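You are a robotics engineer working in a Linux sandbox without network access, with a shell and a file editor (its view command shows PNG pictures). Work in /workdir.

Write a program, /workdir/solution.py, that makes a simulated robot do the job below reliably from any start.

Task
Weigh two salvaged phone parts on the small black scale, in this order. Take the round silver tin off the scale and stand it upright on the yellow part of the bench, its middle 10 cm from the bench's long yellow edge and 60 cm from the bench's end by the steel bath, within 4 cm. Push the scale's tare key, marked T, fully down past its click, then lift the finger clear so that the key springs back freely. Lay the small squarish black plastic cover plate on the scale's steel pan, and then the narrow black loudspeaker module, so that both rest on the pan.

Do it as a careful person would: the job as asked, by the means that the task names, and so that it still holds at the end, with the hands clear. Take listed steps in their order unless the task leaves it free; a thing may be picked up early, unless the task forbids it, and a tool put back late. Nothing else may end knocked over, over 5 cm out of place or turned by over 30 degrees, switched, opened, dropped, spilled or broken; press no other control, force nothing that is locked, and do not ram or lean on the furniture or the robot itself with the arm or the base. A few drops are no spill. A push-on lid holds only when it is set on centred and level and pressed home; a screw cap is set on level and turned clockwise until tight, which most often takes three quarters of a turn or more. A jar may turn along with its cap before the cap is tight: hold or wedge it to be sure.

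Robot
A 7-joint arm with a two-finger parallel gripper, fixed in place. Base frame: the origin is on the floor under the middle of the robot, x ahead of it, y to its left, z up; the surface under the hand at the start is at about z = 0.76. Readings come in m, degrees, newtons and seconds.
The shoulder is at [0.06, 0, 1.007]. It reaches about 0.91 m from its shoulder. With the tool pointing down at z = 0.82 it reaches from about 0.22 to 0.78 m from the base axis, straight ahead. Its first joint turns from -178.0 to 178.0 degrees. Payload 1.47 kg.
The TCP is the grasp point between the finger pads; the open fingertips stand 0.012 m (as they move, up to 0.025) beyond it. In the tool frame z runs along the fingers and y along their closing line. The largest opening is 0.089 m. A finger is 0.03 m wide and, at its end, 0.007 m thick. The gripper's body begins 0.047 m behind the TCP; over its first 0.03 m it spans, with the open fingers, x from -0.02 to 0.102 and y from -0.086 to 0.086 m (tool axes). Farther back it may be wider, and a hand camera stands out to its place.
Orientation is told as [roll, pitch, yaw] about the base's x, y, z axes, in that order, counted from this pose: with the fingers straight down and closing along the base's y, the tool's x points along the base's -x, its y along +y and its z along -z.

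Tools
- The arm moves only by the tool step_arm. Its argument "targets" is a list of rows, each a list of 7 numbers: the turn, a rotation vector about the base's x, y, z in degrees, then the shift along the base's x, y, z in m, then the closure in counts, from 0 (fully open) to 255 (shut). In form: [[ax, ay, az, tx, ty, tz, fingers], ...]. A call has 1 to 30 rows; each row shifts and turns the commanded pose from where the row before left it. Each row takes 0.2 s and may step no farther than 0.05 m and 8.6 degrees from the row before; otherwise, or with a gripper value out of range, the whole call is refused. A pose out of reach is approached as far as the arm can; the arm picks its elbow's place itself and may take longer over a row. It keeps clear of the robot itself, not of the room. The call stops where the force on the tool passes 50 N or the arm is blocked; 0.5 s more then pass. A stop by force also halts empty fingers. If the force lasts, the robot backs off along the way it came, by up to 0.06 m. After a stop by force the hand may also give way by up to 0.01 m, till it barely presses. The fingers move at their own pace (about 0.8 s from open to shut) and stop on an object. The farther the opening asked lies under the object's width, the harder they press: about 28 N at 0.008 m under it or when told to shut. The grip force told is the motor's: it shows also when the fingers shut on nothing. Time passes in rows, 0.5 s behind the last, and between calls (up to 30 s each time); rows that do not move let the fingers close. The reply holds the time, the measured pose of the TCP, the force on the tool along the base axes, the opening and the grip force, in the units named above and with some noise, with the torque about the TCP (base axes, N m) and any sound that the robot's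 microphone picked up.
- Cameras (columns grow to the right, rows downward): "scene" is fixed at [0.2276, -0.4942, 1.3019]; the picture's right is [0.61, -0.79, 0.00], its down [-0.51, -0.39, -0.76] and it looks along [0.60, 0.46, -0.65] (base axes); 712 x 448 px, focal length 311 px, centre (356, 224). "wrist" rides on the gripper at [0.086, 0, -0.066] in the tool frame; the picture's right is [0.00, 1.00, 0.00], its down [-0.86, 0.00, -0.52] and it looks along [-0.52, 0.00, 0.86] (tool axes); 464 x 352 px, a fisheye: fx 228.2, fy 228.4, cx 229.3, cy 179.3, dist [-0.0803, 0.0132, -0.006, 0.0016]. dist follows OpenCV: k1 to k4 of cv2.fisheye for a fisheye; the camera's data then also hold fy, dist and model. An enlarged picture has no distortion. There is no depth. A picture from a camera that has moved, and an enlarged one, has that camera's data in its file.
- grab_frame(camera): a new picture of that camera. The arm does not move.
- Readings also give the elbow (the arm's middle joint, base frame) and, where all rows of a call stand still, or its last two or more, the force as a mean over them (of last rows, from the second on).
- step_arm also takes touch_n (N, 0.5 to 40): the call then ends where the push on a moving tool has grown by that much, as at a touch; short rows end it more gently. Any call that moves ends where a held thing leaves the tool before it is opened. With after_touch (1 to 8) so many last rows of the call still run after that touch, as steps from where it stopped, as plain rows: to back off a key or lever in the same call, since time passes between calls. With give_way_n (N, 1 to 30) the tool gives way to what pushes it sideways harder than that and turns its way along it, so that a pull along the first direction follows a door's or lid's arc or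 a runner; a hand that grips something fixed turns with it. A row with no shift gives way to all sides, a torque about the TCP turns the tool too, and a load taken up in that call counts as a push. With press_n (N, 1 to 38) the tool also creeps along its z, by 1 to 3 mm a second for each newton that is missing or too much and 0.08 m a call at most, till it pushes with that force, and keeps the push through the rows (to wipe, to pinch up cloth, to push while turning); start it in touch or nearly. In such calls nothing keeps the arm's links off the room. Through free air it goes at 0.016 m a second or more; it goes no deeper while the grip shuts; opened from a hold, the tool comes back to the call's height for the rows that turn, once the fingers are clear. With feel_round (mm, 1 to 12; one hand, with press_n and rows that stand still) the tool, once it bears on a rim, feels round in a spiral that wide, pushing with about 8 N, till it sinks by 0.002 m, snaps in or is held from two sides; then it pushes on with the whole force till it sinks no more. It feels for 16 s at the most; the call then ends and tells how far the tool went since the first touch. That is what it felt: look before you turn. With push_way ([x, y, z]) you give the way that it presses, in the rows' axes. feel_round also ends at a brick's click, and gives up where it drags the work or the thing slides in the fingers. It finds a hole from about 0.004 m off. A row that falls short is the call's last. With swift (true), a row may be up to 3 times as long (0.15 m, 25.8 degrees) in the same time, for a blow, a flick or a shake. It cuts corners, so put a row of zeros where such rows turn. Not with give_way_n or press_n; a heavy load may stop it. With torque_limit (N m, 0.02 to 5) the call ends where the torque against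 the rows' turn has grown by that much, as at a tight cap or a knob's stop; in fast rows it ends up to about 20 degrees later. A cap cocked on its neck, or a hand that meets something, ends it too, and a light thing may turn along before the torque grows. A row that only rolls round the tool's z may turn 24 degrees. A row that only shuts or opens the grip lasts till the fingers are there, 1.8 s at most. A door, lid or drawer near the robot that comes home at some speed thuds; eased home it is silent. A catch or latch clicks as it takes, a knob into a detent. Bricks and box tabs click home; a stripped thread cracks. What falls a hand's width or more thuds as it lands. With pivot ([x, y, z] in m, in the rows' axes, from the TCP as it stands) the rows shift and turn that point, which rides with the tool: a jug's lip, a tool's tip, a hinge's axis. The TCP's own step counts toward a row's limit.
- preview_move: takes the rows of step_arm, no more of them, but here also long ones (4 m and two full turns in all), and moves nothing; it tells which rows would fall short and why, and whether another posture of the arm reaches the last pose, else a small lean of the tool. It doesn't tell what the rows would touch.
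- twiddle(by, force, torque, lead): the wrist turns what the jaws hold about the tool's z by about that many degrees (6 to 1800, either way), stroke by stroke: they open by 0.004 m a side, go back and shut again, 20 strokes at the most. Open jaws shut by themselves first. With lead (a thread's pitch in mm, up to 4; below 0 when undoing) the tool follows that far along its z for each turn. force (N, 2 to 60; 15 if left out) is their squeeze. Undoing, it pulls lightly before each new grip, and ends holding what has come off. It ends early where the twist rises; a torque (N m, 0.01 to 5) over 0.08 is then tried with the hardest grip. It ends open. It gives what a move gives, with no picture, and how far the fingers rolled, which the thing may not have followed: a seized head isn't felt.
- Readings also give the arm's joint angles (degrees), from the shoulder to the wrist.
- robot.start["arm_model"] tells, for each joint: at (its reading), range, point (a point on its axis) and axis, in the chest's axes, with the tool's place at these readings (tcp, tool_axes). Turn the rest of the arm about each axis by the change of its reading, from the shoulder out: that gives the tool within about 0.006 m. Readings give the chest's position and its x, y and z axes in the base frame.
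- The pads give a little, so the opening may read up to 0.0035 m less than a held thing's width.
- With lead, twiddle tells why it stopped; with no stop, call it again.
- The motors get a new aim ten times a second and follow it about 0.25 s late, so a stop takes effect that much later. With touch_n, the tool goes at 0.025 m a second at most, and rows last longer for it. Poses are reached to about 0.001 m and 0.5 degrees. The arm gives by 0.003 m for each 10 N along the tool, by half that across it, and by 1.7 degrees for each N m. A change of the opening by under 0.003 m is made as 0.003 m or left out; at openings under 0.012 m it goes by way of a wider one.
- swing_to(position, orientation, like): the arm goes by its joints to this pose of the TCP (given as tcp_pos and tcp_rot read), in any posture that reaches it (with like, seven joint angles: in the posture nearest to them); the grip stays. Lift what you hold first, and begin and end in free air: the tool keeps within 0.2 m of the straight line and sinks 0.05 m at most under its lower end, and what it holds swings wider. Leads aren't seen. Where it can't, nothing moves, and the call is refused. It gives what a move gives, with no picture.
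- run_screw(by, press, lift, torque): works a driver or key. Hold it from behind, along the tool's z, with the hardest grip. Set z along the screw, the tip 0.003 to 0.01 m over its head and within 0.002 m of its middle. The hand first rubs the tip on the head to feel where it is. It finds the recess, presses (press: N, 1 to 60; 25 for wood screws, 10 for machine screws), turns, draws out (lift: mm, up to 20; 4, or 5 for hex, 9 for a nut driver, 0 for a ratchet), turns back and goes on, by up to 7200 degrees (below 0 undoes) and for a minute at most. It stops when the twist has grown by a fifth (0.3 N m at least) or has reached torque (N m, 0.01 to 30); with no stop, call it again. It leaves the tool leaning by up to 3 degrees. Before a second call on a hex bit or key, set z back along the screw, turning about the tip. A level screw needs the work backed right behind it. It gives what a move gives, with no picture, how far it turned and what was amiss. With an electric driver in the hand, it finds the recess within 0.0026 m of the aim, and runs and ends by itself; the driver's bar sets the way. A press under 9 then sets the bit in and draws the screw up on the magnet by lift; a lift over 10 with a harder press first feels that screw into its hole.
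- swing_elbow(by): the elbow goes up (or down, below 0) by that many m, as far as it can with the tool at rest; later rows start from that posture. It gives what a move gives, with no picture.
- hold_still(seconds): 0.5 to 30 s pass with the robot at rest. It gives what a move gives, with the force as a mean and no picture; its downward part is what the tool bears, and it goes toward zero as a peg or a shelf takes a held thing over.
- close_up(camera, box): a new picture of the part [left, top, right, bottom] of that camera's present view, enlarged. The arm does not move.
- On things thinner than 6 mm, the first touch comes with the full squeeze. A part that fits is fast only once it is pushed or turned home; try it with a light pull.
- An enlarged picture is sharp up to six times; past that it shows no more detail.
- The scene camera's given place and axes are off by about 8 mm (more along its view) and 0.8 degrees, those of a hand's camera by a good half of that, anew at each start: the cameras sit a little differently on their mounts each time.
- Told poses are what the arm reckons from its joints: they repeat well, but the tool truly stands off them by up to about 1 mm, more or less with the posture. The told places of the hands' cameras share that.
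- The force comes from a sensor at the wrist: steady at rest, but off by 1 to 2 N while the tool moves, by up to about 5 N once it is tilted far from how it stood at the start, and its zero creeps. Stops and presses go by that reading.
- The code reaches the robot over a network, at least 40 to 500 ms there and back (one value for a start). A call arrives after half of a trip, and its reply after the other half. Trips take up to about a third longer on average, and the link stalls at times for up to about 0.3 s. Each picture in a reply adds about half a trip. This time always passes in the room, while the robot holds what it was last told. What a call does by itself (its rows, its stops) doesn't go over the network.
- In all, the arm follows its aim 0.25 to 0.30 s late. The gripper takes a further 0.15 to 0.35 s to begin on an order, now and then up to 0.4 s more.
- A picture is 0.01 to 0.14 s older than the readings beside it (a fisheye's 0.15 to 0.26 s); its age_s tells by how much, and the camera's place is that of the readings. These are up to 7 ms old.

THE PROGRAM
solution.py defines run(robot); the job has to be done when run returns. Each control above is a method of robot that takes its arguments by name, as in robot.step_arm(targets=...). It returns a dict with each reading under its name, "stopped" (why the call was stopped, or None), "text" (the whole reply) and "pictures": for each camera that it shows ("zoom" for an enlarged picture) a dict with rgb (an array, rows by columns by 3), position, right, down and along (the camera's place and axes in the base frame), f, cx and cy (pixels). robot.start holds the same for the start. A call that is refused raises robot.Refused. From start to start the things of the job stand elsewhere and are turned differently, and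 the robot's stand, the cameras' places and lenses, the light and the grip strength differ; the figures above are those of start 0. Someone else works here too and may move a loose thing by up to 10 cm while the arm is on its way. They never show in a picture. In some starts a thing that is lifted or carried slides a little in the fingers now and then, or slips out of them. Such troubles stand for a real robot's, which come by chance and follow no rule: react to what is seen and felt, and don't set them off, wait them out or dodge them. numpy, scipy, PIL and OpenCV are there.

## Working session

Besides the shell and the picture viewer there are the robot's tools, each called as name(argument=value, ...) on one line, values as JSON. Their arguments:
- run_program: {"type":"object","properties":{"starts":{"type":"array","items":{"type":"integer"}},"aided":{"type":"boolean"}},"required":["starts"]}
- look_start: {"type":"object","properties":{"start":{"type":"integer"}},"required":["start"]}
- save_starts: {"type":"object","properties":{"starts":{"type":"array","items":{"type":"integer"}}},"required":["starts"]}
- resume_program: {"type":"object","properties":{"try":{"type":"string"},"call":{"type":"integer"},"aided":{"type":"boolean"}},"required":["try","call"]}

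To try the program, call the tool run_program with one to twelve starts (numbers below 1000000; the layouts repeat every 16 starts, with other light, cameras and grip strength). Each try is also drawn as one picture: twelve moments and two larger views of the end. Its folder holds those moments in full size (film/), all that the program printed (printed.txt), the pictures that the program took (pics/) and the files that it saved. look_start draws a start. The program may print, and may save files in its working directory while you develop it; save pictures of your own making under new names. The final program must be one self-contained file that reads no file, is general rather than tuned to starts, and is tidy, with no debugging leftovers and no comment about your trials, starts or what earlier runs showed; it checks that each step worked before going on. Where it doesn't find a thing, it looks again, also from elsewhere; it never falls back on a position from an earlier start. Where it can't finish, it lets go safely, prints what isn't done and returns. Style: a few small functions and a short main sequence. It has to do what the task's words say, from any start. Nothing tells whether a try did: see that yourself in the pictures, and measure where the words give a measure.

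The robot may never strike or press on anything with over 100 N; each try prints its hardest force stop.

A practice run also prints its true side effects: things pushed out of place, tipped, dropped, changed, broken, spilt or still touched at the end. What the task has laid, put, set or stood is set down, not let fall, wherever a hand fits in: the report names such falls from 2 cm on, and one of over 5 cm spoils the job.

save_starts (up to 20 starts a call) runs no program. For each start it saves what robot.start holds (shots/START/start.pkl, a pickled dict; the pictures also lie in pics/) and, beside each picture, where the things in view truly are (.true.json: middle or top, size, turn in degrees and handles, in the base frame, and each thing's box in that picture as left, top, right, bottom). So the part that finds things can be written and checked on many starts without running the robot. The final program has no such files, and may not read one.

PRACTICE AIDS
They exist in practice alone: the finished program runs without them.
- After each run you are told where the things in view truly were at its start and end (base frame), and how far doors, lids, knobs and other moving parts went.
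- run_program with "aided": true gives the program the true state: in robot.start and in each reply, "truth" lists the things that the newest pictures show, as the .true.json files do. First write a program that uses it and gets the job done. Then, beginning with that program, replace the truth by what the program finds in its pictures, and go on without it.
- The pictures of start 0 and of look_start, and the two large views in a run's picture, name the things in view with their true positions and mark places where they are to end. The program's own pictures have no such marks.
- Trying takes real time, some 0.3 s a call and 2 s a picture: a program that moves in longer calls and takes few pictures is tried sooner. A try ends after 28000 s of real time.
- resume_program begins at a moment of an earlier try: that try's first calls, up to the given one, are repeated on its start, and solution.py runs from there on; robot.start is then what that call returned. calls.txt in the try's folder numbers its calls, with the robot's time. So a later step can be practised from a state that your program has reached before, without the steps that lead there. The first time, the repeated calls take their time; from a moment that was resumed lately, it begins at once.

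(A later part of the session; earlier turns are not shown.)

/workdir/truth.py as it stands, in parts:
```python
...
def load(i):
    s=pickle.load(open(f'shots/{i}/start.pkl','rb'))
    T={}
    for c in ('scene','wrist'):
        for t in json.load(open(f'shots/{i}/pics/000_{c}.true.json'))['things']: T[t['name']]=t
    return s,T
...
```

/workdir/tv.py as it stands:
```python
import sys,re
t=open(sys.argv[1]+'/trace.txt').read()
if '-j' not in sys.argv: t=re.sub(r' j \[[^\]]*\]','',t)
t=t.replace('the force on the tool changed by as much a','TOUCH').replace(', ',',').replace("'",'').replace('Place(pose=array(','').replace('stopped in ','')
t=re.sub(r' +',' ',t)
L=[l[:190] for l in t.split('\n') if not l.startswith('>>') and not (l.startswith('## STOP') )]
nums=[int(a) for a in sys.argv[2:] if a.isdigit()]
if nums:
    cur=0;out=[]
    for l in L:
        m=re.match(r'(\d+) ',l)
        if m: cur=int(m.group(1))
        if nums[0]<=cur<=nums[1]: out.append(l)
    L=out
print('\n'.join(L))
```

```bash
cd /workdir && sed -n 420,900p main.py
```

```text
        self.places[thing] = Place(np.array([*pose[:2], self.frame[2] if thing is TIN else pose[2]]), level)
        if thing is SCALE:
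            self.note(KEY, [*to_world(pose, TARE_KEY), pose[2]])

    def notice(self, picture, thing, centre, radius):
        """Notes the thing's place if the picture shows it around centre; tells whether it does."""
        steps = np.arange(-radius, radius, thing.grain)
        places = centre[:2] + lattice(steps, steps)
        best = thing.contrast
        for level in self.levels(thing):
            allowed, z = self.could_hold(thing, places, level), level + thing.size[2]
            contrast, pose = match(picture, thing, z, places, allowed) if allowed.any() else (0, None)
            if contrast > best:
                pose, borne_out = refine(picture, thing, pose, z)
                if borne_out > 0.75:
                    best = contrast
                    self.note(thing, pose, level)
        return best > thing.contrast


def find_bench(arm):
    """Looks round for the yellow strip."""
    pictures = list(arm.robot.start['pictures'].values())
    ahead = azimuth(arm.stance)
    for turn in (0, -50, -100, 50, 100):
        arm.square_up(np.clip(ahead + turn, -150, 150))
        pictures.append(arm.look())
        clearness, frame = front_edge(pictures, range(-180, 180, 3))
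        if clearness > 0.08:
            return Bench(frame)
    raise Trouble('the bench was not found')


def find(arm, bench, thing):
    """Finds a thing from straight above: where it was last seen, from other sides, then all along the bench."""
    ahead = bench.frame[2]
    views = [(bench.places[thing].pose, ahead + turn) for turn in (0, -70, -140)] if thing in bench.places else []
    views += [(xy, ahead + turn) for turn in (0, -90) for xy in bench.viewpoints()]
    for xy, yaw in views:
        for _ in range(3):
            arm.hover(xy, yaw)
            picture = arm.look()
            if thing is not SCALE and distance(xy, bench.places[SCALE].pose) < 0.07:
                bench.notice(picture, SCALE, xy, 0.15)
            if not bench.notice(picture, thing, xy, 0.15):
                break
            seen = bench.places[thing].pose
            if distance(seen, xy) < 0.03:
                return bench.places[thing]
            xy = seen
    raise Trouble(f'the {thing.name} was not found')


def calibrate(arm, bench):
    """Works out how the wrist camera truly sits, from views of the scale."""
    for _ in range(3):
        pose, views = find(arm, bench, SCALE).pose, []
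        for x, y, z, turn in ((0, -0.09, 0.97, 25), (0, 0.04, 0.97, -75), (-0.02, 0, 0.89, -75),
                              (-0.02, -0.03, 0.89, 25), (0, 0.03, 0.93, -20)):
            arm.hover(to_world(pose, (x, y)), bench.frame[2] + turn, z)
            picture = arm.look()
            if bench.notice(picture, SCALE, pose, 0.03):
                views.append((picture, bench.places[SCALE]))
        arm.withdraw()
        if len(views) >= 4:
            pose, mount, error = fit_mount(views)
            if error < 0.9:
                arm.mount, bench.calibrated = mount, True
                bench.note(SCALE, pose)
                return
    raise Trouble('the views of the scale do not agree')


def survey(arm, bench):
    """Notes the loose things, and sets the bench's frame on its corner by the bath."""
    pictures, wanted = [], (PHONE, COVER, SPEAKER)
    for xy in bench.viewpoints():
        arm.hover(xy, bench.frame[2], 1.0)
        pictures.append(arm.look())
        for thing in wanted:
            bench.notice(pictures[-1], thing, xy, 0.16)
        if len(pictures) > 2 and all(thing in bench.places for thing in wanted):
            break
    _, edge = front_edge(pictures, bench.frame[2] + np.arange(-5, 5, 0.25))
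    for along, lean in ((0.7, 15), (0.9, 25), (0.5, 10)):
        xy = to_world(edge, (0.03, along))
        arm.hover(xy, azimuth(xy) - 15, HIGH_Z, lean)
        clearness, end = left_end(arm.look(), edge)
        if clearness > 0.08:
            bench.frame = np.array([*to_world(edge, (0, end)), edge[2]])
            for fixture, local in FIXTURES.items():
                bench.note(fixture, [*to_world(bench.frame, local), edge[2]])
            return
    raise Trouble("the bench's end was not found")


# ---------------------------------------------------------------- planning

def hand(lean, opening):
    """The TCP, then points on the hand's outline, from the spot on the surface that the fingertips pinch."""
    tip, half = fingertips(opening), opening / 2
    points = [(0, 0, 0)]
    for side in (-1, 1):
        points += [(x, side * (half + out), tip - up) for x in np.linspace(-0.015, 0.015, 5)
                   for out, up in ((0, 0), (0.007, 0), (0.009, 0.01), (0.012, 0.02))]
        points += [(x, side * y, z) for x, y, z in (
            (0.02, half + 0.03, -0.02), (-0.02, half + 0.03, -0.02), (0.02, 0.088, -0.05), (-0.02, 0.088, -0.05),
            (0.115, 0.025, -0.04), (0.115, 0.025, -0.1), (0.07, 0.025, -0.045), (-0.065, 0.03, -0.07))]
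    x, y, z = np.array(points).T
    cos, sin = unit(lean)
    ahead, up = z * sin - x * cos, -x * sin - z * cos
    return np.column_stack([ahead - tip * sin + 0.0006 * lean, y, up + tip * cos + 0.015 * abs(sin)])


def pinch_frames(grip, poses):
    """Where and at which yaw the fingertips pinch a thing that has these poses."""
    yaw = poses[..., 2:] + grip.turn
    return np.concatenate([poses[..., :2] + grip.slide * unit(yaw[..., 0]), yaw], -1)


def stances(frames, level, lean, opening):
    """The stances that set the fingertips on this level at these frames."""
    tcp = hand(lean, opening)[0]
    yaw = frames[..., 2:]
    return np.concatenate([to_world(frames, tcp), 0 * yaw + level + tcp[2], yaw, 0 * yaw + lean], -1)


def awkwardness(bench, thing, grip, poses, level):
    """The cost of having the hand round a thing at each of these poses: want of room and of reach."""
    frames, points = pinch_frames(grip, poses), hand(grip.lean, grip.width + grip.spare)
    gaps, tops = bench.gaps(to_world(frames[:, None], points), level, thing)
    room = np.maximum(gaps, level + points[:, 2:] - tops).min((1, 2))
    above = stances(frames, max(level + 0.04, PAN_Z + 0.01), grip.lean, grip.width)
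    turn = wrist_turn(above, above[:, 3])
    excess = stretch(above) - MAX_STRETCH
    impossible = (excess > 0.005) | (turn < WRIST_TURN[0]) | (turn > WRIST_TURN[1])
    return (IMPOSSIBLE * impossible + 1000 * np.maximum(0.006 - room, 0) + 300 * np.maximum(excess + 0.003, 0)
            + abs(turn - 60) / 200 + np.maximum(10 - turn, 0) / 10)


def plan(bench, thing, failed):
    """The cost of the best grip unlike those that failed, that grip, and the place to set the thing down."""
    place, options = bench.places[thing], []
    spots, spot_costs, level = tin_spots(bench) if thing is TIN else pan_spots(bench, thing)
    for turn, share, lean, spare in product((0, 90, 180, 270), (0, -0.13, 0.13, -0.26, 0.26),
                                            range(-18, 19, 3), (0.012, 0.007)):
        length, width = thing.size[:2] if turn % 180 == 0 else thing.size[1::-1]
        if share == 0 or thing is not TIN:
            grip = Grip(turn, share * length, lean, width, spare)
            cost = 8 * abs(share) + max(lean, -2 * lean) / 15 + 2 * (spare < 0.01) + 60 * (width - thing.size[1])
            cost += sum(1.5 * (other.turn == turn) + 1.5 * (other[:2] == grip[:2]) for other in failed)
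            options.append((cost + awkwardness(bench, thing, grip, place.pose[None], place.level)[0], grip))
    best = np.inf, None, None
    for cost, grip in sorted(options):
        if cost > best[0]:
            break
        costs = cost + spot_costs + awkwardness(bench, thing, grip._replace(spare=0.007), spots, level)
        if costs.min() < best[0]:
            best = costs.min(), grip, Place(spots[costs.argmin()], level)
    return best


def plan_drag(bench, thing):
    """The two stances between which the shut fingertips draw a part a free way towards the robot."""
    pose, level = bench.places[thing]
    shifts = np.c_[unit(np.arange(0, 360, 15)), np.zeros(24)][:, None] * np.linspace(0.01, 0.05, 5)[:, None]
    ways = pose + shifts
    room = bench.gaps(to_world(ways[..., None, :], thing.points), level, thing)[0].min((-1, -2))
    room = np.minimum(room, to_local(bench.frame, ways)[..., 0] - 0.03)
    costs = np.linalg.norm(ways[:, -1, :2] - SHOULDER[:2], axis=1) + 2 * np.maximum(0.015 - room, 0).sum(1)
    ends, top = np.array([pose, ways[costs.argmin(), -1]]), level + thing.size[2]
    cost, grip = min((awkwardness(bench, thing, grip, ends, top).max() + grip.lean / 15, grip)
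                     for grip in starmap(Grip, product(range(0, 360, 10), [0], range(0, 28, 3), [0], [0])))
    if cost > IMPOSSIBLE:
        raise Trouble(f'the {thing.name} is out of reach')
    return stances(pinch_frames(grip, ends), top, grip.lean, 0)


def route(bench, thing, grip, start, end):
    """A low way for a held thing from frame to frame that keeps off the other things and the bench's edge."""
    t = np.linspace(0, 1, 9 + int(distance(start, end) / 0.008))
    bends = np.array([np.interp(t, np.linspace(0, 1, 5), [0, *offsets, 0])
                      for offsets in product(0.06 * np.sinh(np.linspace(-1.5, 1.5, 15)), repeat=3)])
    heading = np.degrees(np.arctan2(*(end - start)[1::-1]))
    xy = start[:2] + t[:, None] * (end - start)[:2] + bends[..., None] * unit(heading + 90)
    turn = np.interp(t, [0.15, 0.85], [wrist_turn(start, start[2]), wrist_turn(end, end[2])])
    frames = np.dstack([xy, azimuth(xy) - turn])

    gaps, _ = bench.gaps(xy, BENCH_Z, thing, SCALE, KEY)
    depth = to_local(bench.frame, xy)[..., 0]
    risk = (np.clip(1 - gaps / 0.04, 0, 1) ** 2).sum(-1)
    risk += np.maximum(1 - depth / 0.045, 0) * 3 + np.maximum(depth - 0.19, 0) * 20
    risk += 100 * np.maximum(stretch(stances(frames, PAN_Z, grip.lean, grip.width)) - MAX_STRETCH, 0)
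    legs = np.linalg.norm(np.diff(xy, axis=1), axis=-1)
    frames = frames[(legs * (1 + 10 * risk[:, 1:])).sum(1).argmin()]

    load = to_world((-grip.slide, 0, -grip.turn), thing.points)
    points = np.vstack([hand(grip.lean, grip.width), np.c_[load, np.zeros(len(load))]])
    gaps, tops = bench.gaps(to_world(frames[:, None], points), BENCH_Z, thing)
    floor = np.where(gaps < 0.008, tops - points[:, 2:], BENCH_Z + 0.006).max((1, 2))
    path = stances(frames, 0.005, grip.lean, grip.width)
    path[:, 2] += maximum_filter1d(floor, 3)
    return path


def tin_spots(bench):
    """Poses near the tin's goal, and their costs: the nearer and the freer the better."""
    offsets = lattice(*[np.linspace(-0.016, 0.016, 9)] * 2).reshape(-1, 2)
    xy = to_world(bench.frame, TIN_GOAL + offsets)
    room = bench.gaps(xy, BENCH_Z, TIN)[0].min(-1)
    costs = 100 * np.linalg.norm(offsets, axis=1) + 300 * np.maximum(0.04 - room, 0)
    poses = [np.c_[xy, np.full(len(xy), bench.frame[2] + turn)] for turn in (0, 90, 180, 270)]
    return np.vstack(poses), np.tile(costs - costs.min(), 4), BENCH_Z


def pan_margins(bench, thing, poses):
    """How far a part at these poses keeps inside the pan's rim, and off the other things."""
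    outline = np.vstack([box(*thing.size[:2]), thing.points])
    points = to_world(poses[..., None, :], outline)
    return (-outside(PAN_SIZE, to_local(bench.pan(), points)).max(-1),
            bench.gaps(points, PAN_Z, thing)[0].min((-1, -2)))


def pan_poses(bench):
    pan = bench.pan()
    xy = to_world(pan, lattice(*[np.arange(-0.036, 0.037, 0.002)] * 2).reshape(-1, 2))
    return np.vstack([np.c_[xy, np.full(len(xy), pan[2] + turn)] for turn in (0, 90, 180, 270)])


def pan_spots(bench, thing):
    """Poses on the pan and their costs. The cover plate takes a corner, to leave room for the loudspeaker."""
    poses = pan_poses(bench)
    rim, room = pan_margins(bench, thing, poses)
    costs = 1000 * np.maximum(0.004 - rim, 0) + 1000 * np.maximum(0.005 - room, 0)
    if thing is COVER:
        corners = to_local(bench.pan(), to_world(poses[:, None], box(*COVER.size[:2])))
        costs += 300 * np.linalg.norm(corners - np.multiply(PAN_SIZE, (-0.5, 0.5)), axis=-1).min(-1)
    else:
        costs -= 100 * np.minimum(rim, room)
    return poses[rim > 0], costs[rim > 0] - costs.min(), PAN_Z


def speaker_has_room(bench):
    if SPEAKER in bench.places and bench.places[SPEAKER].level == PAN_Z:
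        return True
    return np.minimum(*pan_margins(bench, SPEAKER, pan_poses(bench))).max() > 0.007


def is_home(bench, thing):
    pose, level = bench.places[thing]
    if thing is TIN:
        return level == BENCH_Z and distance(pose, to_world(bench.frame, TIN_GOAL)) < 0.028
    rim, room = pan_margins(bench, thing, pose)
    return level == PAN_Z and rim > -0.002 and room > -0.001 and speaker_has_room(bench)


# ---------------------------------------------------------------- the steps

def pick(arm, bench, thing, grip):
    """Takes a last look from close by, feels for the surface and grips; tells whether the thing is held."""
    planned, level = bench.places[thing]
    opening = grip.width + grip.spare
    low = stances(pinch_frames(grip, planned), level, grip.lean, opening)
    arm.hover(low, low[3], lean=grip.lean)
    arm.opening = min(grip.width + 0.03, WIDE_OPEN)
    if not arm.descend(low, 0.04) or not bench.notice(arm.look(), thing, planned, 0.015):
        return False
    pose = bench.places[thing].pose
    pose[2] = planned[2] + (pose[2] - planned[2] + 90) % 180 - 90
    if distance(pose, planned) > 0.006 or abs(pose[2] - planned[2]) > 8:
        return False

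    low = stances(pinch_frames(grip, pose), level, grip.lean, opening)
    arm.jaws(opening)
    if not (arm.descend(low, 0.025) and arm.descend(low, 0.006)) or arm.feel_for(low[2]) > 0.0026:
        return False
    arm.rise(0.002 if thing is TIN else 0.7 * (fingertips(grip.width) - fingertips(opening)))
    arm.jaws(grip.width - SQUEEZE)
    if arm.holding and arm.state['opening'] < grip.width + 0.003:
        return True
    arm.jaws(opening)
    return False


def set_down(arm, bench, thing, grip, goal):
    """Carries the held thing to the goal and lowers it until it touches; lets go wherever that ends."""
    start, end = pinch_frames(grip, bench.places[thing].pose), pinch_frames(grip, goal.pose)
    path = route(bench, thing, grip, start, end)
    arrived = arm.rise(0.005) and arm.follow(path, pace=0.01) and arm.holding
    if arrived:
        arm.descend(stances(end, goal.level, grip.lean, grip.width), 0.006)
    bench.note(thing, [*arm.stance[:2], goal.pose[2]], goal.level)
    let_go(arm)


def let_go(arm):
    """Lowers what is held until it rests, and opens the fingers a little."""
    if arm.holding and arm.state['grip_force'] > 5:
        arm.rise(-0.05, pace=0.001, touch_n=2)
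        arm.rise(0.0005)
        arm.jaws(min(arm.state['opening'] + 0.007, WIDE_OPEN))


def drag(arm, start, end):
    """Presses lightly on a part with the shut fingertips and slides it along."""
    arm.hover(start, start[3], lean=start[4])
    arm.jaws(0)
    if arm.descend(start, 0.025) and arm.descend(start, 0.006) and not arm.rise(-0.009, pace=0.001, touch_n=2):
        arm.rise(-0.001)
        arm.step([[0, 0, 0, *(end - start)[:3] / 10]] * 10)


def bring(arm, bench, thing):
    """Moves a thing to its goal, again and again if need be, until a picture shows it there."""
    pose, failed = find(arm, bench, thing).pose, []
    for _ in range(ATTEMPTS):
        if is_home(bench, thing):
            return
        cost, grip, goal = plan(bench, thing, failed)
        if cost > AWKWARD and thing is not TIN and bench.places[thing].level == BENCH_Z:
            drag(arm, *plan_drag(bench, thing))
        elif cost > IMPOSSIBLE:
            raise Trouble(f'the {thing.name} is out of reach')
        elif pick(arm, bench, thing, grip):
            set_down(arm, bench, thing, grip, goal)
        arm.withdraw()
        before, pose = pose, find(arm, bench, thing).pose
        failed = [*failed, grip] if distance(before, pose) < 0.01 else []
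    if not is_home(bench, thing):
        raise Trouble(f'the {thing.name} did not get to its place')


def tare(arm, bench):
    """Pushes the T key down with the shut fingers until it has clicked and bottomed out, then lifts them."""
    for _ in range(3):
        scale = find(arm, bench, SCALE).pose
        key = to_world(scale, np.add(TARE_KEY, (-0.004, 0)))
        yaw = min(scale[2] + np.arange(0, 360, 90), key=lambda a: abs(wrist_turn(key, a) - 58))
        choices = [stances(np.array([*key, yaw]), TARE_KEY_Z, lean, 0) for lean in range(15)]
        on_key = min(choices, key=lambda stance: max(stretch(stance + [0, 0, 0.04, 0, 0]), MAX_STRETCH))
        arm.jaws(0)
        arm.descend(on_key, 0.04)
        arm.descend(on_key, 0.003)
        idle, clicked, force = arm.push(), False, 0
        for depth in (0.005, 0.001, 0.001, 0.001, 0.001):
            arm.rise(-depth, pace=0.0007)
            clicked |= 'click' in arm.state['text']
            force = arm.push() - idle
            clicked |= 'click' in arm.state['text']
            if force > (4 if clicked else 8):
                break
        arm.withdraw()
        if clicked and force > 4:
            return
    raise Trouble('the tare key did not click')


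def explore(arm):
    bench = find_bench(arm)
    calibrate(arm, bench)
    survey(arm, bench)
    bench.note(TIN, bench.pan(), PAN_Z)
    return bench


def confirm(arm, bench):
    """Takes a last look at what was set down earlier, and puts it right if it has been moved."""
    for thing in (COVER, TIN):
        bring(arm, bench, thing)


def run(robot):
    arm = Arm(robot)
    to_do = [('stand the tin on the bench', partial(bring, thing=TIN)),
             ('tare the scale', tare),
             ('lay the cover plate on the pan', partial(bring, thing=COVER)),
             ('lay the loudspeaker on the pan', partial(bring, thing=SPEAKER)),
             ('confirm that all is still in place', confirm)]
    try:
        bench = explore(arm)
        while to_do:
            _, step = to_do[0]
            step(arm, bench)
            to_do.pop(0)
        print('Done.')
    except (Trouble, robot.Refused) as reason:
        print(f'Stopped: {reason}. Not done: {"; ".join(name for name, _ in to_do)}.')
        let_go(arm)
        arm.withdraw()
```

```bash
cd /workdir && python tv.py runs/015_start67 | grep -A14 plan_drag | cut -c1-220 | head -80
```

```text
## plan_drag [[0.38,0.492,0.787,353.507,0.0],[0.355,0.448,0.787,353.507,0.0]] 
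63 step_ 9 98.9 [0.3792,0.491,0.9497] [-0.1,0.0,-6.8] F [-0.5,0.1,-0.3] o 0.0888 0.0 
64 step_ 1 100.7 [0.3798,0.4913,0.9507] [0.0,0.0,-6.8] F [-0.4,-0.1,0.1] o 0.0 21.1 
65 step_ 29 {touch_n: 4} 107.1 [0.3799,0.4915,0.8134] [0.0,0.0,-6.8] F [-0.2,0.1,0.2] o 0.0 20.5 
66 step_ 8 {touch_n: 4} 109.4 [0.3804,0.4914,0.7937] [0.0,0.0,-6.3] F [-0.6,-0.1,0.5] o 0.0 21.6 
67 step_ 9 {touch_n: 2} 111.6 [0.3806,0.4916,0.7877] [0.0,0.0,-6.3] F [-0.4,-0.4,0.1] o 0.0 21.9 row 8: TOUCH 
68 step_ 1 112.4 [0.3807,0.4917,0.7877] [0.0,0.0,-6.3] F [-0.5,-0.8,2.1] o 0.0 21.8 
69 step_ 10 115.1 [0.3557,0.4482,0.7864] [0.0,0.0,-6.3] F [-0.3,-0.1,0.1] o 0.0 21.0 
70 step_ 4 116.5 [0.3559,0.4477,0.8261] [0.0,0.0,-6.3] F [-0.3,-0.3,0.1] o 0.0 21.3 
71 step_ 6 118.3 [0.3555,0.4484,0.9515] [0.0,0.0,-6.3] F [-0.1,0.1,0.2] o 0.0 20.8 
72 step_ 9 120.6 [0.3804,0.4916,0.95] [0.0,0.1,45.0] F [-0.7,-0.2,0.4] o 0.0888 0.1 
73 LOOK
 see cover plate 0.15 True [0.85,b0.97] [ 0.3707, 0.4747,173.0503]),level=0.76) err [ 0.7 -0.3] 0.6 z [0.76,0.763] tilt 0
is_home cover plate False (np.float64(-0.3474911437522966),np.float64(0.14237206646818093)) cpu0.0
plan cover plate cost 0.1 Grip(turn=180,slide=0.0,lean=0,width=0.043,spare=0.012) spot [-0.014 0.02 ] 226 cpu0.3
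--
## plan_drag [[0.374,0.637,0.792,400.439,27.0],[0.349,0.593,0.792,400.439,27.0]] 
96 step_ 5 165.8 [0.3738,0.6365,0.9502] [-0.2,-27.1,40.3] F [-0.9,0.0,0.1] o 0.0888 0.0 
97 step_ 1 167.6 [0.3737,0.6366,0.9502] [-0.2,-27.1,40.3] F [-1.0,0.0,0.3] o 0.0 20.1 
98 step_ 28 {touch_n: 4} 173.8 [0.3743,0.6363,0.8172] [-0.2,-27.1,40.8] F [-0.6,-0.2,0.1] o 0.0 20.6 
99 step_ 8 {touch_n: 4} 175.9 [0.374,0.636,0.7989] [0.3,-26.9,40.6] F [-0.6,0.0,0.2] o 0.0 21.3 
100 step_ 9 {touch_n: 2} 178.6 [0.3744,0.6368,0.7928] [0.3,-26.9,40.5] F [-0.3,0.0,1.0] o 0.0 22.2 row 9: TOUCH 
101 step_ 1 179.4 [0.3743,0.6367,0.7928] [0.3,-27.0,40.5] F [-0.4,0.0,2.4] o 0.0 21.8 
102 step_ 10 181.9 [0.3489,0.5932,0.7924] [0.3,-27.0,40.6] F [-0.3,1.1,3.2] o 0.0 22.6 
103 step_ 4 183.3 [0.3487,0.5931,0.8314] [0.3,-26.9,40.5] F [-0.8,-0.3,0.4] o 0.0 20.6 
104 step_ 5 184.9 [0.3489,0.593,0.9514] [-0.2,-27.0,40.3] F [-0.9,0.1,0.0] o 0.0 20.3 
105 step_ 5 186.6 [0.3601,0.6112,0.9508] [0.2,0.0,45.5] F [-0.1,-0.2,0.6] o 0.0888 0.0 
106 LOOK
 see loudspeaker 0.15 True [0.88,b1.00] [ 0.35 , 0.6022,111.521 ]),level=0.76) err [0. 2.2] -0.1 z [0.76,0.764] tilt 0
107 step_ 2 187.8 [0.3494,0.6015,0.9497] [0.1,0.1,45.0] F [-0.5,-0.2,0.5] o 0.0888 0.0 
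108 LOOK
```

```bash
cd /workdir && for s in 73 70; do python tv.py runs/015_start$s | grep -A16 plan_drag | grep -E "plan_drag|see |step_ 10 |step_ 1 " | cut -c1-200; done; cat build.sh; cat wrap.py; diff <(cat main.py wrap.py) solution.py
```

```text
## plan_drag [[0.581,0.056,0.787,306.105,0.0],[0.531,0.056,0.787,306.105,0.0]] 
65 step_ 1 114.6 [0.581,0.0559,0.9495] [-0.3,0.0,-53.9] F [0.0,-0.2,0.3] o 0.0 23.2 
69 step_ 1 126.6 [0.582,0.0555,0.7872] [0.5,0.0,-53.9] F [0.3,0.1,2.3] o 0.0 22.6 
70 step_ 10 129.2 [0.5324,0.0559,0.787] [0.5,0.0,-53.9] F [0.5,0.2,3.2] o 0.0 23.0 
 see cover plate 0.15 True [0.85,b1.00] [ 0.5598, 0.0561,124.5682]),level=0.76) err [ 0.8 -1.9] 0.1 z [0.76,0.763] tilt 0
## plan_drag [[0.602,0.51,0.79,385.929,9.0],[0.589,0.462,0.79,385.929,9.0]] 
98 step_ 1 183.4 [0.5868,0.496,0.9499] [0.0,-8.9,25.8] F [0.0,0.0,0.0] o 0.0 21.3 
102 step_ 1 195.4 [0.6022,0.5105,0.7899] [0.1,-9.0,25.8] F [-0.3,0.1,1.7] o 0.0 21.9 
103 step_ 10 198.0 [0.5887,0.4622,0.7899] [0.1,-8.9,26.2] F [0.2,0.7,2.9] o 0.0 22.3 
 see loudspeaker 0.15 True [1.01,b1.00,0.11] [ 0.591 , 0.4733,37.5484]),level=0.76) err [ 0. -0.7] -0.1 z [0.76,0.764] tilt 0
 see loudspeaker 0.15 True [1.01,b1.00,0.11] [ 0.5913, 0.4736,37.9204]),level=0.76) err [ 0.3 -0.4] 0.3 z [0.76,0.764] tilt 0
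## plan_drag [[0.628,0.052,0.787,306.263,0.0],[0.578,0.052,0.787,306.263,0.0]] 
68 step_ 1 135.6 [0.6281,0.0525,0.9494] [-0.1,0.0,-53.9] F [0.1,0.1,0.1] o 0.0 22.3 
72 step_ 1 148.7 [0.6289,0.0522,0.7872] [-0.1,0.0,-53.8] F [0.0,0.1,2.2] o 0.0 21.5 
73 step_ 10 151.7 [0.5785,0.0517,0.7871] [-0.1,0.0,-53.8] F [1.1,0.1,2.8] o 0.0 22.0 
 see cover plate 0.15 True [0.93,b0.97] [0.6089,0.0515,6.366 ]),level=0.76) err [-0.1 -0.5] -1.1 z [0.76,0.763] tilt 0
## plan_drag [[0.609,0.419,0.788,341.877,0.0],[0.566,0.394,0.788,341.877,0.0]] 
101 step_ 1 220.9 [0.6016,0.4129,0.9508] [0.1,-0.1,-17.8] F [0.2,0.5,-0.1] o 0.0 20.5 
105 step_ 1 233.9 [0.6095,0.419,0.788] [0.2,-0.1,-18.2] F [0.4,0.4,1.9] o 0.0 22.0 
106 step_ 10 236.9 [0.5662,0.3942,0.7878] [0.2,-0.1,-18.2] F [1.2,0.6,2.4] o 0.0 22.0 
 see loudspeaker 0.15 True [0.91,b0.97,0.11] [0.5758,0.401 ,1.3625]),level=0.76) err [ 0.8 -0. ] -0.2 z [0.76,0.764] tilt 0
 see loudspeaker 0.15 True [0.92,b1.00,0.2] [0.5755,0.4007,0.9248]),level=0.76) err [ 0.5 -0.3] -0.7 z [0.76,0.764] tilt 0
cat main.py wrap.py > solution.py && python -c "import solution"


# ======== development logging ========
import pickle, traceback, time, builtins
np.set_printoptions(precision=4, suppress=True, linewidth=200)
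_run = run
_NAMES = {'tin': ('solder paste tin', 0), 'cover plate': ('main board cover', 11.5), 'loudspeaker': ('loudspeaker module', 84.6),
          'phone': ('red phone', 90), 'scale': ('parts scale', 90)}
_G = dict(f=None, truth={}, log=[], brief=[], n=0)
def _w(*a): print(*a, file=_G['f'], flush=True)
def _b(*a): _G['brief'].append(' '.join(map(str, a))); _w('##', *a)
class _Proxy:
    def __init__(s, r): s.r = r; s.start = r.start; s.Refused = r.Refused
    def __getattr__(s, k):
        def call(**kw):
            L = getattr(s.r, k)(**kw); _G['n'] += 1
            if 'truth' in L and k in ('grab_frame', 'close_up'): _G['truth'] = {t['name']: t for t in L['truth']}
            if k in ('grab_frame', 'close_up'):
                _G['log'].append(dict(n=_G['n'], pic=list(L['pictures'].values())[0], truth=L.get('truth'), mount=_G['arm'].mount.copy()))
                _w(_G['n'], 'LOOK')
            else:
                extra = [l[:150] for l in L['text'].split('\n') if not l.startswith(('t:', 'tcp_', 'contact', 'ft_', 'opening', 'grip_f', 'joint', 'elbow', 'chest', 'mean f', 'stopped in'))]
                st = L['stopped'] and L['stopped'].replace('the force on the tool changed by as much as was asked', 'TOUCH').split(';')[0][:60]
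                _w(_G['n'], k[:5], len(kw.get('targets', [])), {a: b for a, b in kw.items() if a == 'touch_n'} or '', L['t'], L['tcp_pos'], L['tcp_rot'], 'F', L['contact_force'], 'o', L['opening'], L['grip_force'], 'j', [round(j) for j in L['joint angles']], st or '', extra or '')
                if st and 'TOUCH' not in st: _b('STOP', _G['n'], st)
                if any('heard' not in e or 'thud' in e for e in extra): _b('TEXT', _G['n'], str(extra)[:70])
                _G['t'] = L['t']
            return L
        return call
def _patch():
    g = globals()
    om, orf, on, oi = match, refine, Bench.notice, Arm.__init__
    seen = []
    def m(*a):
        r = om(*a); seen.append(round(float(r[0]), 2)); return r
    def rf(*a):
        r = orf(*a); seen.append(f'b{r[1]:.2f}'); return r
    def n(self, pic, thing, centre, radius):
        seen.clear(); r = on(self, pic, thing, centre, radius); err = ''
        t = _G['truth'].get(_NAMES[thing.name][0])
        if r and t:
            p = self.places[thing].pose; d = (p[:2] - t['centre'][:2]) * 1000
            err = f"err {d.round(1)} {(p[2] - t['yaw'] - _NAMES[thing.name][1] + 90) % 180 - 90:.1f} z {t['foot_top_z']} tilt {t['tilt']}"
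            if np.linalg.norm(d) > 12: _b('WRONG', _G['n'], thing.name, seen, err)
        _w('   see', thing.name, radius, r, seen, self.places[thing] if r else '', err)
        _G['bench'] = self
        return r
    def init(self, robot): oi(self, robot); _G['arm'] = self
    g['match'], g['refine'], Bench.notice, Arm.__init__ = m, rf, n, init
    def logged(name, show, brief=False):
        f = g[name]
        def w(*a, **k):
            t0 = time.process_time(); _w('>>', name); r = f(*a, **k)
            (_b if brief else _w)(name, show(a, r), f'cpu{time.process_time() - t0:.1f}' if not brief else ''); return r
        g[name] = w
    logged('fit_mount', lambda a, r: f'{(r[1][:3] * 1000).round(1)} {np.degrees(r[1][3:]).round(1)} {r[2]:.2f} n={len(a[0])}')
    logged('front_edge', lambda a, r: r)
    logged('left_end', lambda a, r: r)
    logged('survey', lambda a, r: f"scale at {(to_local(a[1].frame, a[1].places[SCALE].pose) * 1000).round()} {a[1].places[SCALE].pose[2] - a[1].frame[2]:.1f} {[t.name[:3] for t in (PHONE, COVER, SPEAKER) if t not in a[1].places] or ''}", True)
    logged('plan', lambda a, r: f'{a[1].name} cost {r[0]:.1f} {r[1]} spot {to_local(a[0].pan() if a[1] is not TIN else a[0].frame, r[2].pose)} {r[2].pose[2]:.0f}')
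    logged('plan_drag', lambda a, r: f'{r.round(3).tolist()}', True)
    logged('pick', lambda a, r: f'{a[2].name[:3]} {int(r)} w{a[3].width * 1000:.0f} l{a[3].lean} s{a[3].slide * 1000:.0f}', True)
    logged('route', lambda a, r: f'\n{(np.c_[to_local(a[0].frame, r), r[:, 2]] * 1000).round()[::3].T}')
    logged('set_down', lambda a, r: '')
    logged('is_home', lambda a, r: f'{a[1].name} {r} ' + (str(to_local(a[0].frame, a[0].places[TIN].pose)) if a[1] is TIN else str(pan_margins(a[0], a[1], a[0].places[a[1]].pose))))
    logged('tare', lambda a, r: '')
_patch()
def run(robot):
    _G.update(f=open('trace.txt', 'w'), truth={}, log=[], brief=[], n=0)
    try:
        _run(_Proxy(robot))
    except Exception:
        traceback.print_exc(); _w(traceback.format_exc())
    finally:
        pickle.dump(_G['log'], open('log.pkl', 'wb'))
        print(' | '.join(_G['brief'])[:700], 't', _G.get('t'))
884a885,891
> _pl = plan
> def plan(bench, thing, failed):
>     c, g, p = _pl(bench, thing, failed)
>     done = bench.__dict__.setdefault('_dragged', set())
>     if thing is not TIN and thing not in done:
>         done.add(thing); c = 50
>     return c, g, p
```

```bash
cd /workdir && cp main.py main_v3.py && cp main.py solution.py && awk 'length>120{print FILENAME": "FNR": "length}' solution.py; python -m pyflakes solution.py 2>&1 | head; python -c "import solution; print('ok')"; grep -n -i -E "truth|pickle|open\(|start [0-9]|trial|debug" solution.py
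```

```text
python3.13: No module named pyflakes
ok
```

run_program(starts=[1000,1001,1002,1003,1004,1005,1006,1007], aided=false)

```text
start 1000: the program ran to its end; ended at 199 s after 108 calls; force stops 0; side effects: none; picture: runs/016_start1000/film.png
truly, at the start (base frame, m): solder paste tin middle [0.038, 0.717, 0.789], turned 135.0 degrees; yellow bench top top [0.608, 0.184, 0.76], turned 135.0 degrees; tare key middle [0.016, 0.65, 0.781], slid to -0.0 (shut 0.0, open 0.002); main board cover middle [0.461, 0.39, 0.761], turned -3.0 degrees; scale pan top [0.038, 0.717, 0.782], turned 135.0 degrees; loudspeaker module middle [0.266, 0.596, 0.762], turned -54.0 degrees; red phone middle [0.205, 0.672, 0.764], turned 139.0 degrees; parts scale middle [0.028, 0.707, 0.771], turned -45.0 degrees
truly, at the end (base frame, m): solder paste tin middle [0.187, 0.549, 0.767], turned 135.0 degrees; yellow bench top top [0.608, 0.184, 0.76], turned 135.0 degrees; tare key middle [0.016, 0.65, 0.781], slid to -0.0 (shut 0.0, open 0.002); main board cover middle [0.013, 0.722, 0.783], turned 34.0 degrees; scale pan top [0.038, 0.717, 0.782], turned 135.0 degrees; loudspeaker module middle [0.052, 0.692, 0.784], turned -41.0 degrees; red phone middle [0.205, 0.672, 0.764], turned 139.0 degrees; parts scale middle [0.028, 0.707, 0.771], turned -45.0 degrees; heat pad cord middle [0.389, 0.887, 0.771]; bath start key middle [-0.132, 0.798, 0.792], slid to -0.0 (shut 0.0, open 0.002)
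truly, parts that move: tare key slides from 0 (shut) to 2 (open) mm: -0 at the start, -0 to 1.5 on the way, -0 at the end; bath start key slides from 0 (shut) to 2 (open) mm: -0 at the start, -0 to -0 on the way, -0 at the end
Done.

start 1001: the program ran to its end; ended at 184 s after 109 calls; force stops 0; side effects: none; picture: runs/016_start1001/film.png
truly, at the start (base frame, m): solder paste tin middle [0.484, 0.48, 0.789], turned 90.0 degrees; yellow bench top top [0.51, -0.3, 0.76], turned 90.0 degrees; tare key middle [0.421, 0.448, 0.781], slid to -0.0 (shut 0.0, open 0.002); main board cover middle [0.581, 0.057, 0.761], turned -65.0 degrees; scale pan top [0.484, 0.48, 0.782], turned 90.0 degrees; loudspeaker module middle [0.601, 0.511, 0.762], turned 132.0 degrees; red phone middle [0.57, 0.33, 0.764], turned 94.0 degrees; parts scale middle [0.47, 0.48, 0.771], turned -90.0 degrees
truly, at the end (base frame, m): solder paste tin middle [0.471, 0.256, 0.767], turned 90.0 degrees; yellow bench top top [0.51, -0.3, 0.76], turned 90.0 degrees; tare key middle [0.421, 0.448, 0.781], slid to -0.0 (shut 0.0, open 0.002); main board cover middle [0.47, 0.5, 0.783], turned -11.0 degrees; scale pan top [0.484, 0.48, 0.782], turned 90.0 degrees; loudspeaker module middle [0.475, 0.451, 0.784], turned 94.0 degrees; red phone middle [0.57, 0.33, 0.764], turned 94.0 degrees; parts scale middle [0.47, 0.48, 0.771], turned -90.0 degrees; bath start key middle [0.421, 0.658, 0.792], slid to -0.0 (shut 0.0, open 0.002)
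truly, parts that move: tare key slides from 0 (shut) to 2 (open) mm: -0 at the start, -0 to 1.5 on the way, -0 at the end; bath start key slides from 0 (shut) to 2 (open) mm: -0 at the start, -0 to -0 on the way, -0 at the end
Done.

start 1002: the program ran to its end; ended at 225 s after 129 calls; force stops 0; side effects: none; picture: runs/016_start1002/film.png
truly, at the start (base frame, m): solder paste tin middle [0.109, 0.717, 0.789], turned 135.0 degrees; tare key middle [0.087, 0.65, 0.781], slid to -0.0 (shut 0.0, open 0.002); main board cover middle [0.444, 0.317, 0.761], turned 94.0 degrees; scale pan top [0.109, 0.717, 0.782], turned 135.0 degrees; loudspeaker module middle [0.309, 0.412, 0.762], turned 107.0 degrees; red phone middle [0.276, 0.672, 0.764], turned 139.0 degrees; parts scale middle [0.099, 0.707, 0.771], turned -45.0 degrees
truly, at the end (base frame, m): solder paste tin middle [0.256, 0.551, 0.767], turned 135.0 degrees; yellow bench top top [0.679, 0.184, 0.76], turned 135.0 degrees; tare key middle [0.087, 0.65, 0.781], slid to -0.0 (shut 0.0, open 0.002); main board cover middle [0.083, 0.709, 0.783], turned 123.0 degrees; scale pan top [0.109, 0.717, 0.782], turned 135.0 degrees; loudspeaker module middle [0.139, 0.707, 0.784], turned 140.0 degrees; red phone middle [0.276, 0.672, 0.764], turned 139.0 degrees; parts scale middle [0.099, 0.707, 0.771], turned -45.0 degrees; heat pad plug middle [0.397, 0.836, 0.845], turned 135.0 degrees; battery charger plug middle [0.298, 0.935, 0.845], turned 135.0 degrees; heat pad cord middle [0.459, 0.887, 0.771]; bath start key middle [-0.061, 0.798, 0.792], slid to -0.0 (shut 0.0, open 0.002)
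truly, parts that move: tare key slides from 0 (shut) to 2 (open) mm: -0 at the start, -0 to 1.5 on the way, -0 at the end; bath start key slides from 0 (shut) to 2 (open) mm: -0 at the start, -0 to -0 on the way, -0 at the end
Done.

start 1003: the program ran to its end; ended at 228 s after 120 calls; force stops 0; side effects: none; picture: runs/016_start1003/film.png
truly, at the start (base frame, m): solder paste tin middle [0.484, 0.48, 0.789], turned 90.0 degrees; yellow bench top top [0.51, -0.3, 0.76], turned 90.0 degrees; tare key middle [0.421, 0.448, 0.781], slid to -0.0 (shut 0.0, open 0.002); main board cover middle [0.638, 0.007, 0.761], turned 128.0 degrees; scale pan top [0.484, 0.48, 0.782], turned 90.0 degrees; loudspeaker module middle [0.599, 0.195, 0.762], turned -13.0 degrees; red phone middle [0.57, 0.33, 0.764], turned 94.0 degrees; parts scale middle [0.47, 0.48, 0.771], turned -90.0 degrees; bath start key middle [0.421, 0.658, 0.792], slid to -0.0 (shut 0.0, open 0.002)
truly, at the end (base frame, m): solder paste tin middle [0.471, 0.255, 0.767], turned 91.0 degrees; yellow bench top top [0.51, -0.3, 0.76], turned 90.0 degrees; tare key middle [0.421, 0.448, 0.781], slid to -0.0 (shut 0.0, open 0.002); main board cover middle [0.474, 0.501, 0.783], turned 168.0 degrees; scale pan top [0.484, 0.48, 0.782], turned 90.0 degrees; loudspeaker module middle [0.475, 0.45, 0.784], turned 95.0 degrees; red phone middle [0.57, 0.33, 0.764], turned 94.0 degrees; parts scale middle [0.47, 0.48, 0.771], turned -90.0 degrees; heat pad cord middle [0.852, 0.353, 0.771]; bath start key middle [0.421, 0.658, 0.792], slid to -0.0 (shut 0.0, open 0.002)
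truly, parts that move: tare key slides from 0 (shut) to 2 (open) mm: -0 at the start, -0 to 1.5 on the way, -0 at the end; bath start key slides from 0 (shut) to 2 (open) mm: -0 at the start, -0 to -0 on the way, -0 at the end
Done.

start 1004: the program ran to its end; ended at 256 s after 119 calls; force stops 0; side effects: none; picture: runs/016_start1004/film.png
truly, at the start (base frame, m): solder paste tin middle [0.038, 0.717, 0.789], turned 135.0 degrees; tare key middle [0.016, 0.65, 0.781], slid to -0.0 (shut 0.0, open 0.002); main board cover middle [0.42, 0.304, 0.761], turned 64.0 degrees; scale pan top [0.038, 0.717, 0.782], turned 135.0 degrees; loudspeaker module middle [0.242, 0.564, 0.762], turned 27.0 degrees; parts scale middle [0.028, 0.707, 0.771], turned -45.0 degrees; red phone middle [0.205, 0.672, 0.764], turned 139.0 degrees; bath start key middle [-0.132, 0.798, 0.792], slid to -0.0 (shut 0.0, open 0.002)
truly, at the end (base frame, m): solder paste tin middle [0.184, 0.547, 0.767], turned 135.0 degrees; yellow bench top top [0.608, 0.184, 0.76], turned 135.0 degrees; tare key middle [0.016, 0.65, 0.781], slid to -0.0 (shut 0.0, open 0.002); main board cover middle [0.016, 0.723, 0.783], turned -146.0 degrees; scale pan top [0.038, 0.717, 0.782], turned 135.0 degrees; loudspeaker module middle [0.055, 0.691, 0.784], turned 140.0 degrees; red phone middle [0.205, 0.672, 0.764], turned 139.0 degrees; parts scale middle [0.028, 0.707, 0.771], turned -45.0 degrees; heat pad plug middle [0.327, 0.836, 0.845], turned 135.0 degrees; battery charger plug middle [0.228, 0.935, 0.845], turned 135.0 degrees; bath start key middle [-0.132, 0.798, 0.792], slid to -0.0 (shut 0.0, open 0.002); heat pad cord middle [0.389, 0.887, 0.771]
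truly, parts that move: tare key slides from 0 (shut) to 2 (open) mm: -0 at the start, -0 to 1.5 on the way, -0 at the end; bath start key slides from 0 (shut) to 2 (open) mm: -0 at the start, -0 to -0 on the way, -0 at the end
Done.

start 1005: the program ran to its end; ended at 185 s after 109 calls; force stops 0; side effects: none; picture: runs/016_start1005/film.png
truly, at the start (base frame, m): solder paste tin middle [0.484, 0.48, 0.789], turned 90.0 degrees; yellow bench top top [0.51, -0.3, 0.76], turned 90.0 degrees; tare key middle [0.421, 0.448, 0.781], slid to -0.0 (shut 0.0, open 0.002); main board cover middle [0.512, 0.061, 0.761], turned 54.0 degrees; scale pan top [0.484, 0.48, 0.782], turned 90.0 degrees; loudspeaker module middle [0.465, 0.184, 0.762], turned -7.0 degrees; parts scale middle [0.47, 0.48, 0.771], turned -90.0 degrees; red phone middle [0.57, 0.33, 0.764], turned 94.0 degrees; bath start key middle [0.421, 0.658, 0.792], slid to -0.0 (shut 0.0, open 0.002)
truly, at the end (base frame, m): solder paste tin middle [0.471, 0.255, 0.767], turned 90.0 degrees; yellow bench top top [0.51, -0.3, 0.76], turned 90.0 degrees; tare key middle [0.421, 0.448, 0.781], slid to -0.0 (shut 0.0, open 0.002); main board cover middle [0.467, 0.502, 0.783], turned 168.0 degrees; scale pan top [0.484, 0.48, 0.782], turned 90.0 degrees; loudspeaker module middle [0.476, 0.453, 0.784], turned 95.0 degrees; red phone middle [0.57, 0.33, 0.764], turned 94.0 degrees; parts scale middle [0.47, 0.48, 0.771], turned -90.0 degrees; bath start key middle [0.421, 0.658, 0.792], slid to -0.0 (shut 0.0, open 0.002)
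truly, parts that move: tare key slides from 0 (shut) to 2 (open) mm: -0 at the start, -0 to 1.5 on the way, -0 at the end; bath start key slides from 0 (shut) to 2 (open) mm: -0 at the start, -0 to -0 on the way, -0 at the end
Done.

start 1006: the program ran to its end; ended at 184 s after 111 calls; force stops 0; side effects: none; picture: runs/016_start1006/film.png
truly, at the start (base frame, m): solder paste tin middle [0.038, 0.717, 0.789], turned 135.0 degrees; yellow bench top top [0.608, 0.184, 0.76], turned 135.0 degrees; tare key middle [0.016, 0.65, 0.781], slid to -0.0 (shut 0.0, open 0.002); main board cover middle [0.324, 0.474, 0.761], turned -4.0 degrees; scale pan top [0.038, 0.717, 0.782], turned 135.0 degrees; loudspeaker module middle [0.098, 0.533, 0.762], turned -162.0 degrees; red phone middle [0.205, 0.672, 0.764], turned 139.0 degrees; parts scale middle [0.028, 0.707, 0.771], turned -45.0 degrees
truly, at the end (base frame, m): solder paste tin middle [0.184, 0.554, 0.767], turned 135.0 degrees; yellow bench top top [0.608, 0.184, 0.76], turned 135.0 degrees; tare key middle [0.016, 0.65, 0.781], slid to -0.0 (shut 0.0, open 0.002); main board cover middle [0.011, 0.721, 0.783], turned 33.0 degrees; scale pan top [0.038, 0.717, 0.782], turned 135.0 degrees; loudspeaker module middle [0.052, 0.695, 0.784], turned -39.0 degrees; red phone middle [0.205, 0.672, 0.764], turned 139.0 degrees; parts scale middle [0.028, 0.707, 0.771], turned -45.0 degrees; heat pad cord middle [0.389, 0.887, 0.771]; bath start key middle [-0.132, 0.798, 0.792], slid to -0.0 (shut 0.0, open 0.002)
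truly, parts that move: tare key slides from 0 (shut) to 2 (open) mm: -0 at the start, -0 to 1.5 on the way, -0 at the end; bath start key slides from 0 (shut) to 2 (open) mm: -0 at the start, -0 to -0 on the way, -0 at the end
Done.

start 1007: the program ran to its end; ended at 179 s after 109 calls; force stops 0; side effects: none; picture: runs/016_start1007/film.png
truly, at the start (base frame, m): solder paste tin middle [0.484, 0.48, 0.789], turned 90.0 degrees; yellow bench top top [0.51, -0.3, 0.76], turned 90.0 degrees; tare key middle [0.421, 0.448, 0.781], slid to -0.0 (shut 0.0, open 0.002); main board cover middle [0.536, 0.108, 0.761], turned 114.0 degrees; scale pan top [0.484, 0.48, 0.782], turned 90.0 degrees; loudspeaker module middle [0.424, 0.376, 0.762], turned -107.0 degrees; red phone middle [0.57, 0.33, 0.764], turned 94.0 degrees; parts scale middle [0.47, 0.48, 0.771], turned -90.0 degrees
truly, at the end (base frame, m): solder paste tin middle [0.47, 0.258, 0.767], turned 90.0 degrees; yellow bench top top [0.51, -0.3, 0.76], turned 90.0 degrees; tare key middle [0.421, 0.448, 0.781], slid to -0.0 (shut 0.0, open 0.002); main board cover middle [0.473, 0.502, 0.783], turned 167.0 degrees; scale pan top [0.484, 0.48, 0.782], turned 90.0 degrees; loudspeaker module middle [0.478, 0.453, 0.784], turned -85.0 degrees; red phone middle [0.57, 0.33, 0.764], turned 94.0 degrees; parts scale middle [0.47, 0.48, 0.771], turned -90.0 degrees; bath start key middle [0.421, 0.658, 0.792], slid to -0.0 (shut 0.0, open 0.002)
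truly, parts that move: tare key slides from 0 (shut) to 2 (open) mm: -0 at the start, -0 to 1.5 on the way, -0 at the end; bath start key slides from 0 (shut) to 2 (open) mm: -0 at the start, -0 to -0 on the way, -0 at the end
Done.
```

View /workdir/runs/016_start1002/film.png

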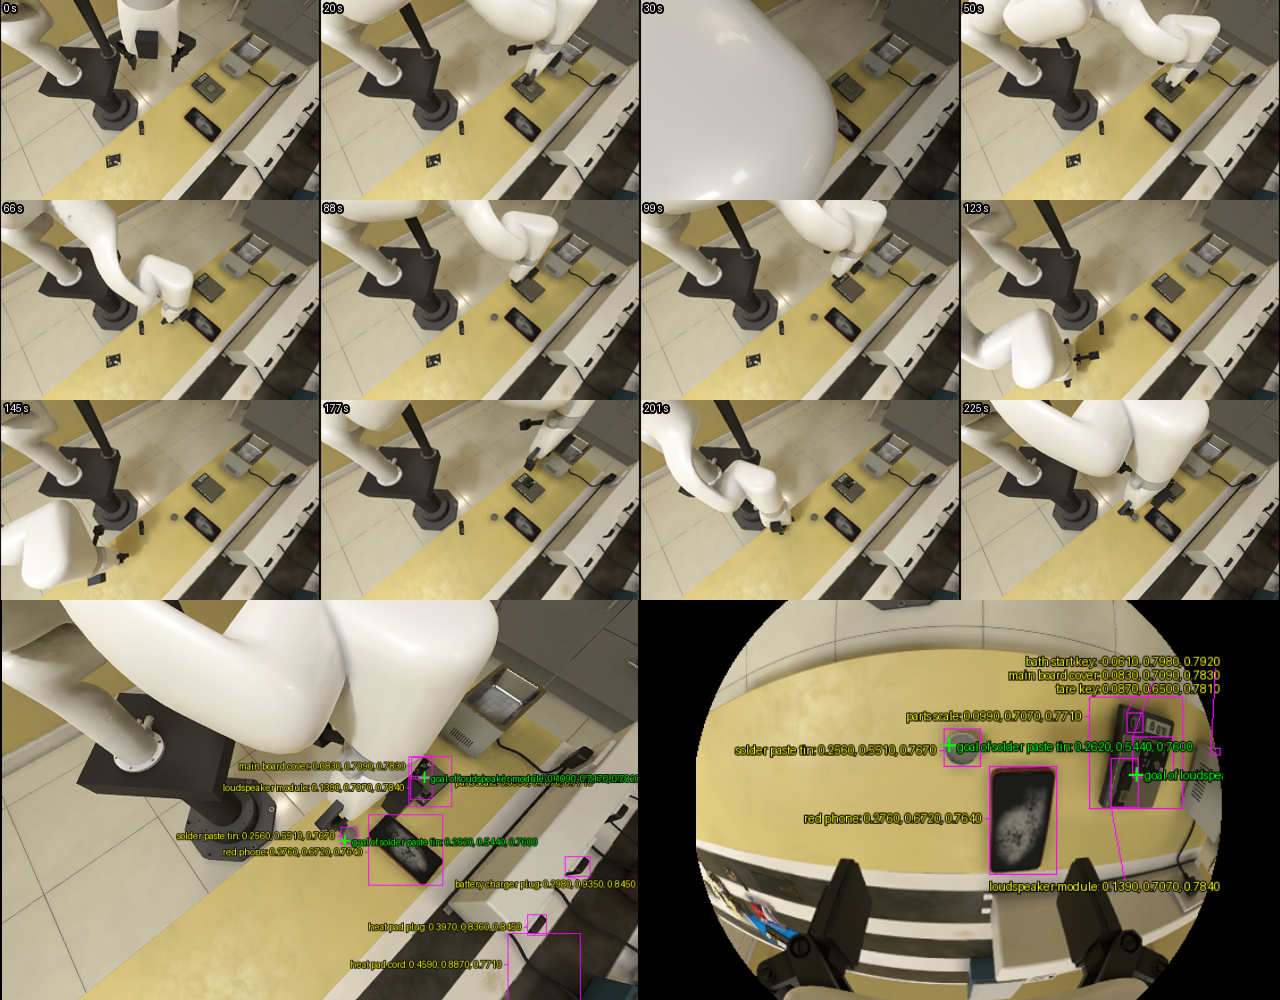

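```bash
cd /workdir && ls runs/016_start1002 runs/016_start1002/film && cat runs/016_start1002/printed.txt && ls shots | head -3 && python - <<'E'
import json,glob
f=sorted(glob.glob('shots/1/pics/*scene*.true.json')+glob.glob('shots/1/*scene*.true.json'))
print(f)
d=json.load(open(f[0]))
for t in (d if isinstance(d,list) else d.get('things',d)): print(t)
E
```

```text
runs/016_start1002:
calls.txt
film
film.png
pics
printed.txt
solution.py

runs/016_start1002/film:
00_0s.png
01_20s.png
02_30s.png
03_50s.png
04_66s.png
05_88s.png
06_99s.png
07_123s.png
08_145s.png
09_177s.png
10_201s.png
11_225s.png
Done.
0
1
10
['shots/1/pics/000_scene.true.json']
{'name': 'solder paste tin', 'centre': [0.074, 0.682, 0.789], 'size': [0.034, 0.034, 0.014], 'yaw': 135.0, 'tilt': 0, 'foot_top_z': [0.782, 0.796], 'box': [396, 177, 405, 184]}
{'name': 'yellow bench top', 'top': [0.643, 0.148, 0.76], 'size': [1.14, 0.25], 'yaw': 135.0}
{'name': 'main board cover', 'centre': [0.481, 0.323, 0.761], 'size': [0.06, 0.052, 0.003], 'yaw': -81.0, 'tilt': 0, 'foot_top_z': [0.76, 0.763], 'box': [523, 257, 550, 272]}
{'name': 'scale pan', 'top': [0.074, 0.682, 0.782], 'size': [0.092, 0.094], 'yaw': 135.0}
{'name': 'loudspeaker module', 'centre': [0.346, 0.534, 0.762], 'size': [0.024, 0.061, 0.004], 'yaw': -81.0, 'tilt': 0, 'foot_top_z': [0.76, 0.764], 'box': [469, 214, 490, 220]}
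{'name': 'display panel', 'centre': [0.691, 0.435, 0.761], 'size': [0.136, 0.066, 0.003], 'yaw': 136.0, 'tilt': 0, 'foot_top_z': [0.76, 0.763], 'box': [582, 238, 647, 271]}
{'name': 'phone main board', 'centre': [0.836, 0.321, 0.761], 'size': [0.074, 0.077, 0.002], 'yaw': 135.0, 'tilt': 0, 'foot_top_z': [0.76, 0.762], 'box': [683, 278, 712, 305]}
{'name': 'glue cap', 'centre': [0.821, 0.429, 0.779], 'size': [0.011, 0.011, 0.024], 'yaw': -80.0, 'tilt': 86, 'foot_top_z': [0.772, 0.787], 'box': [669, 255, 680, 259]}
```

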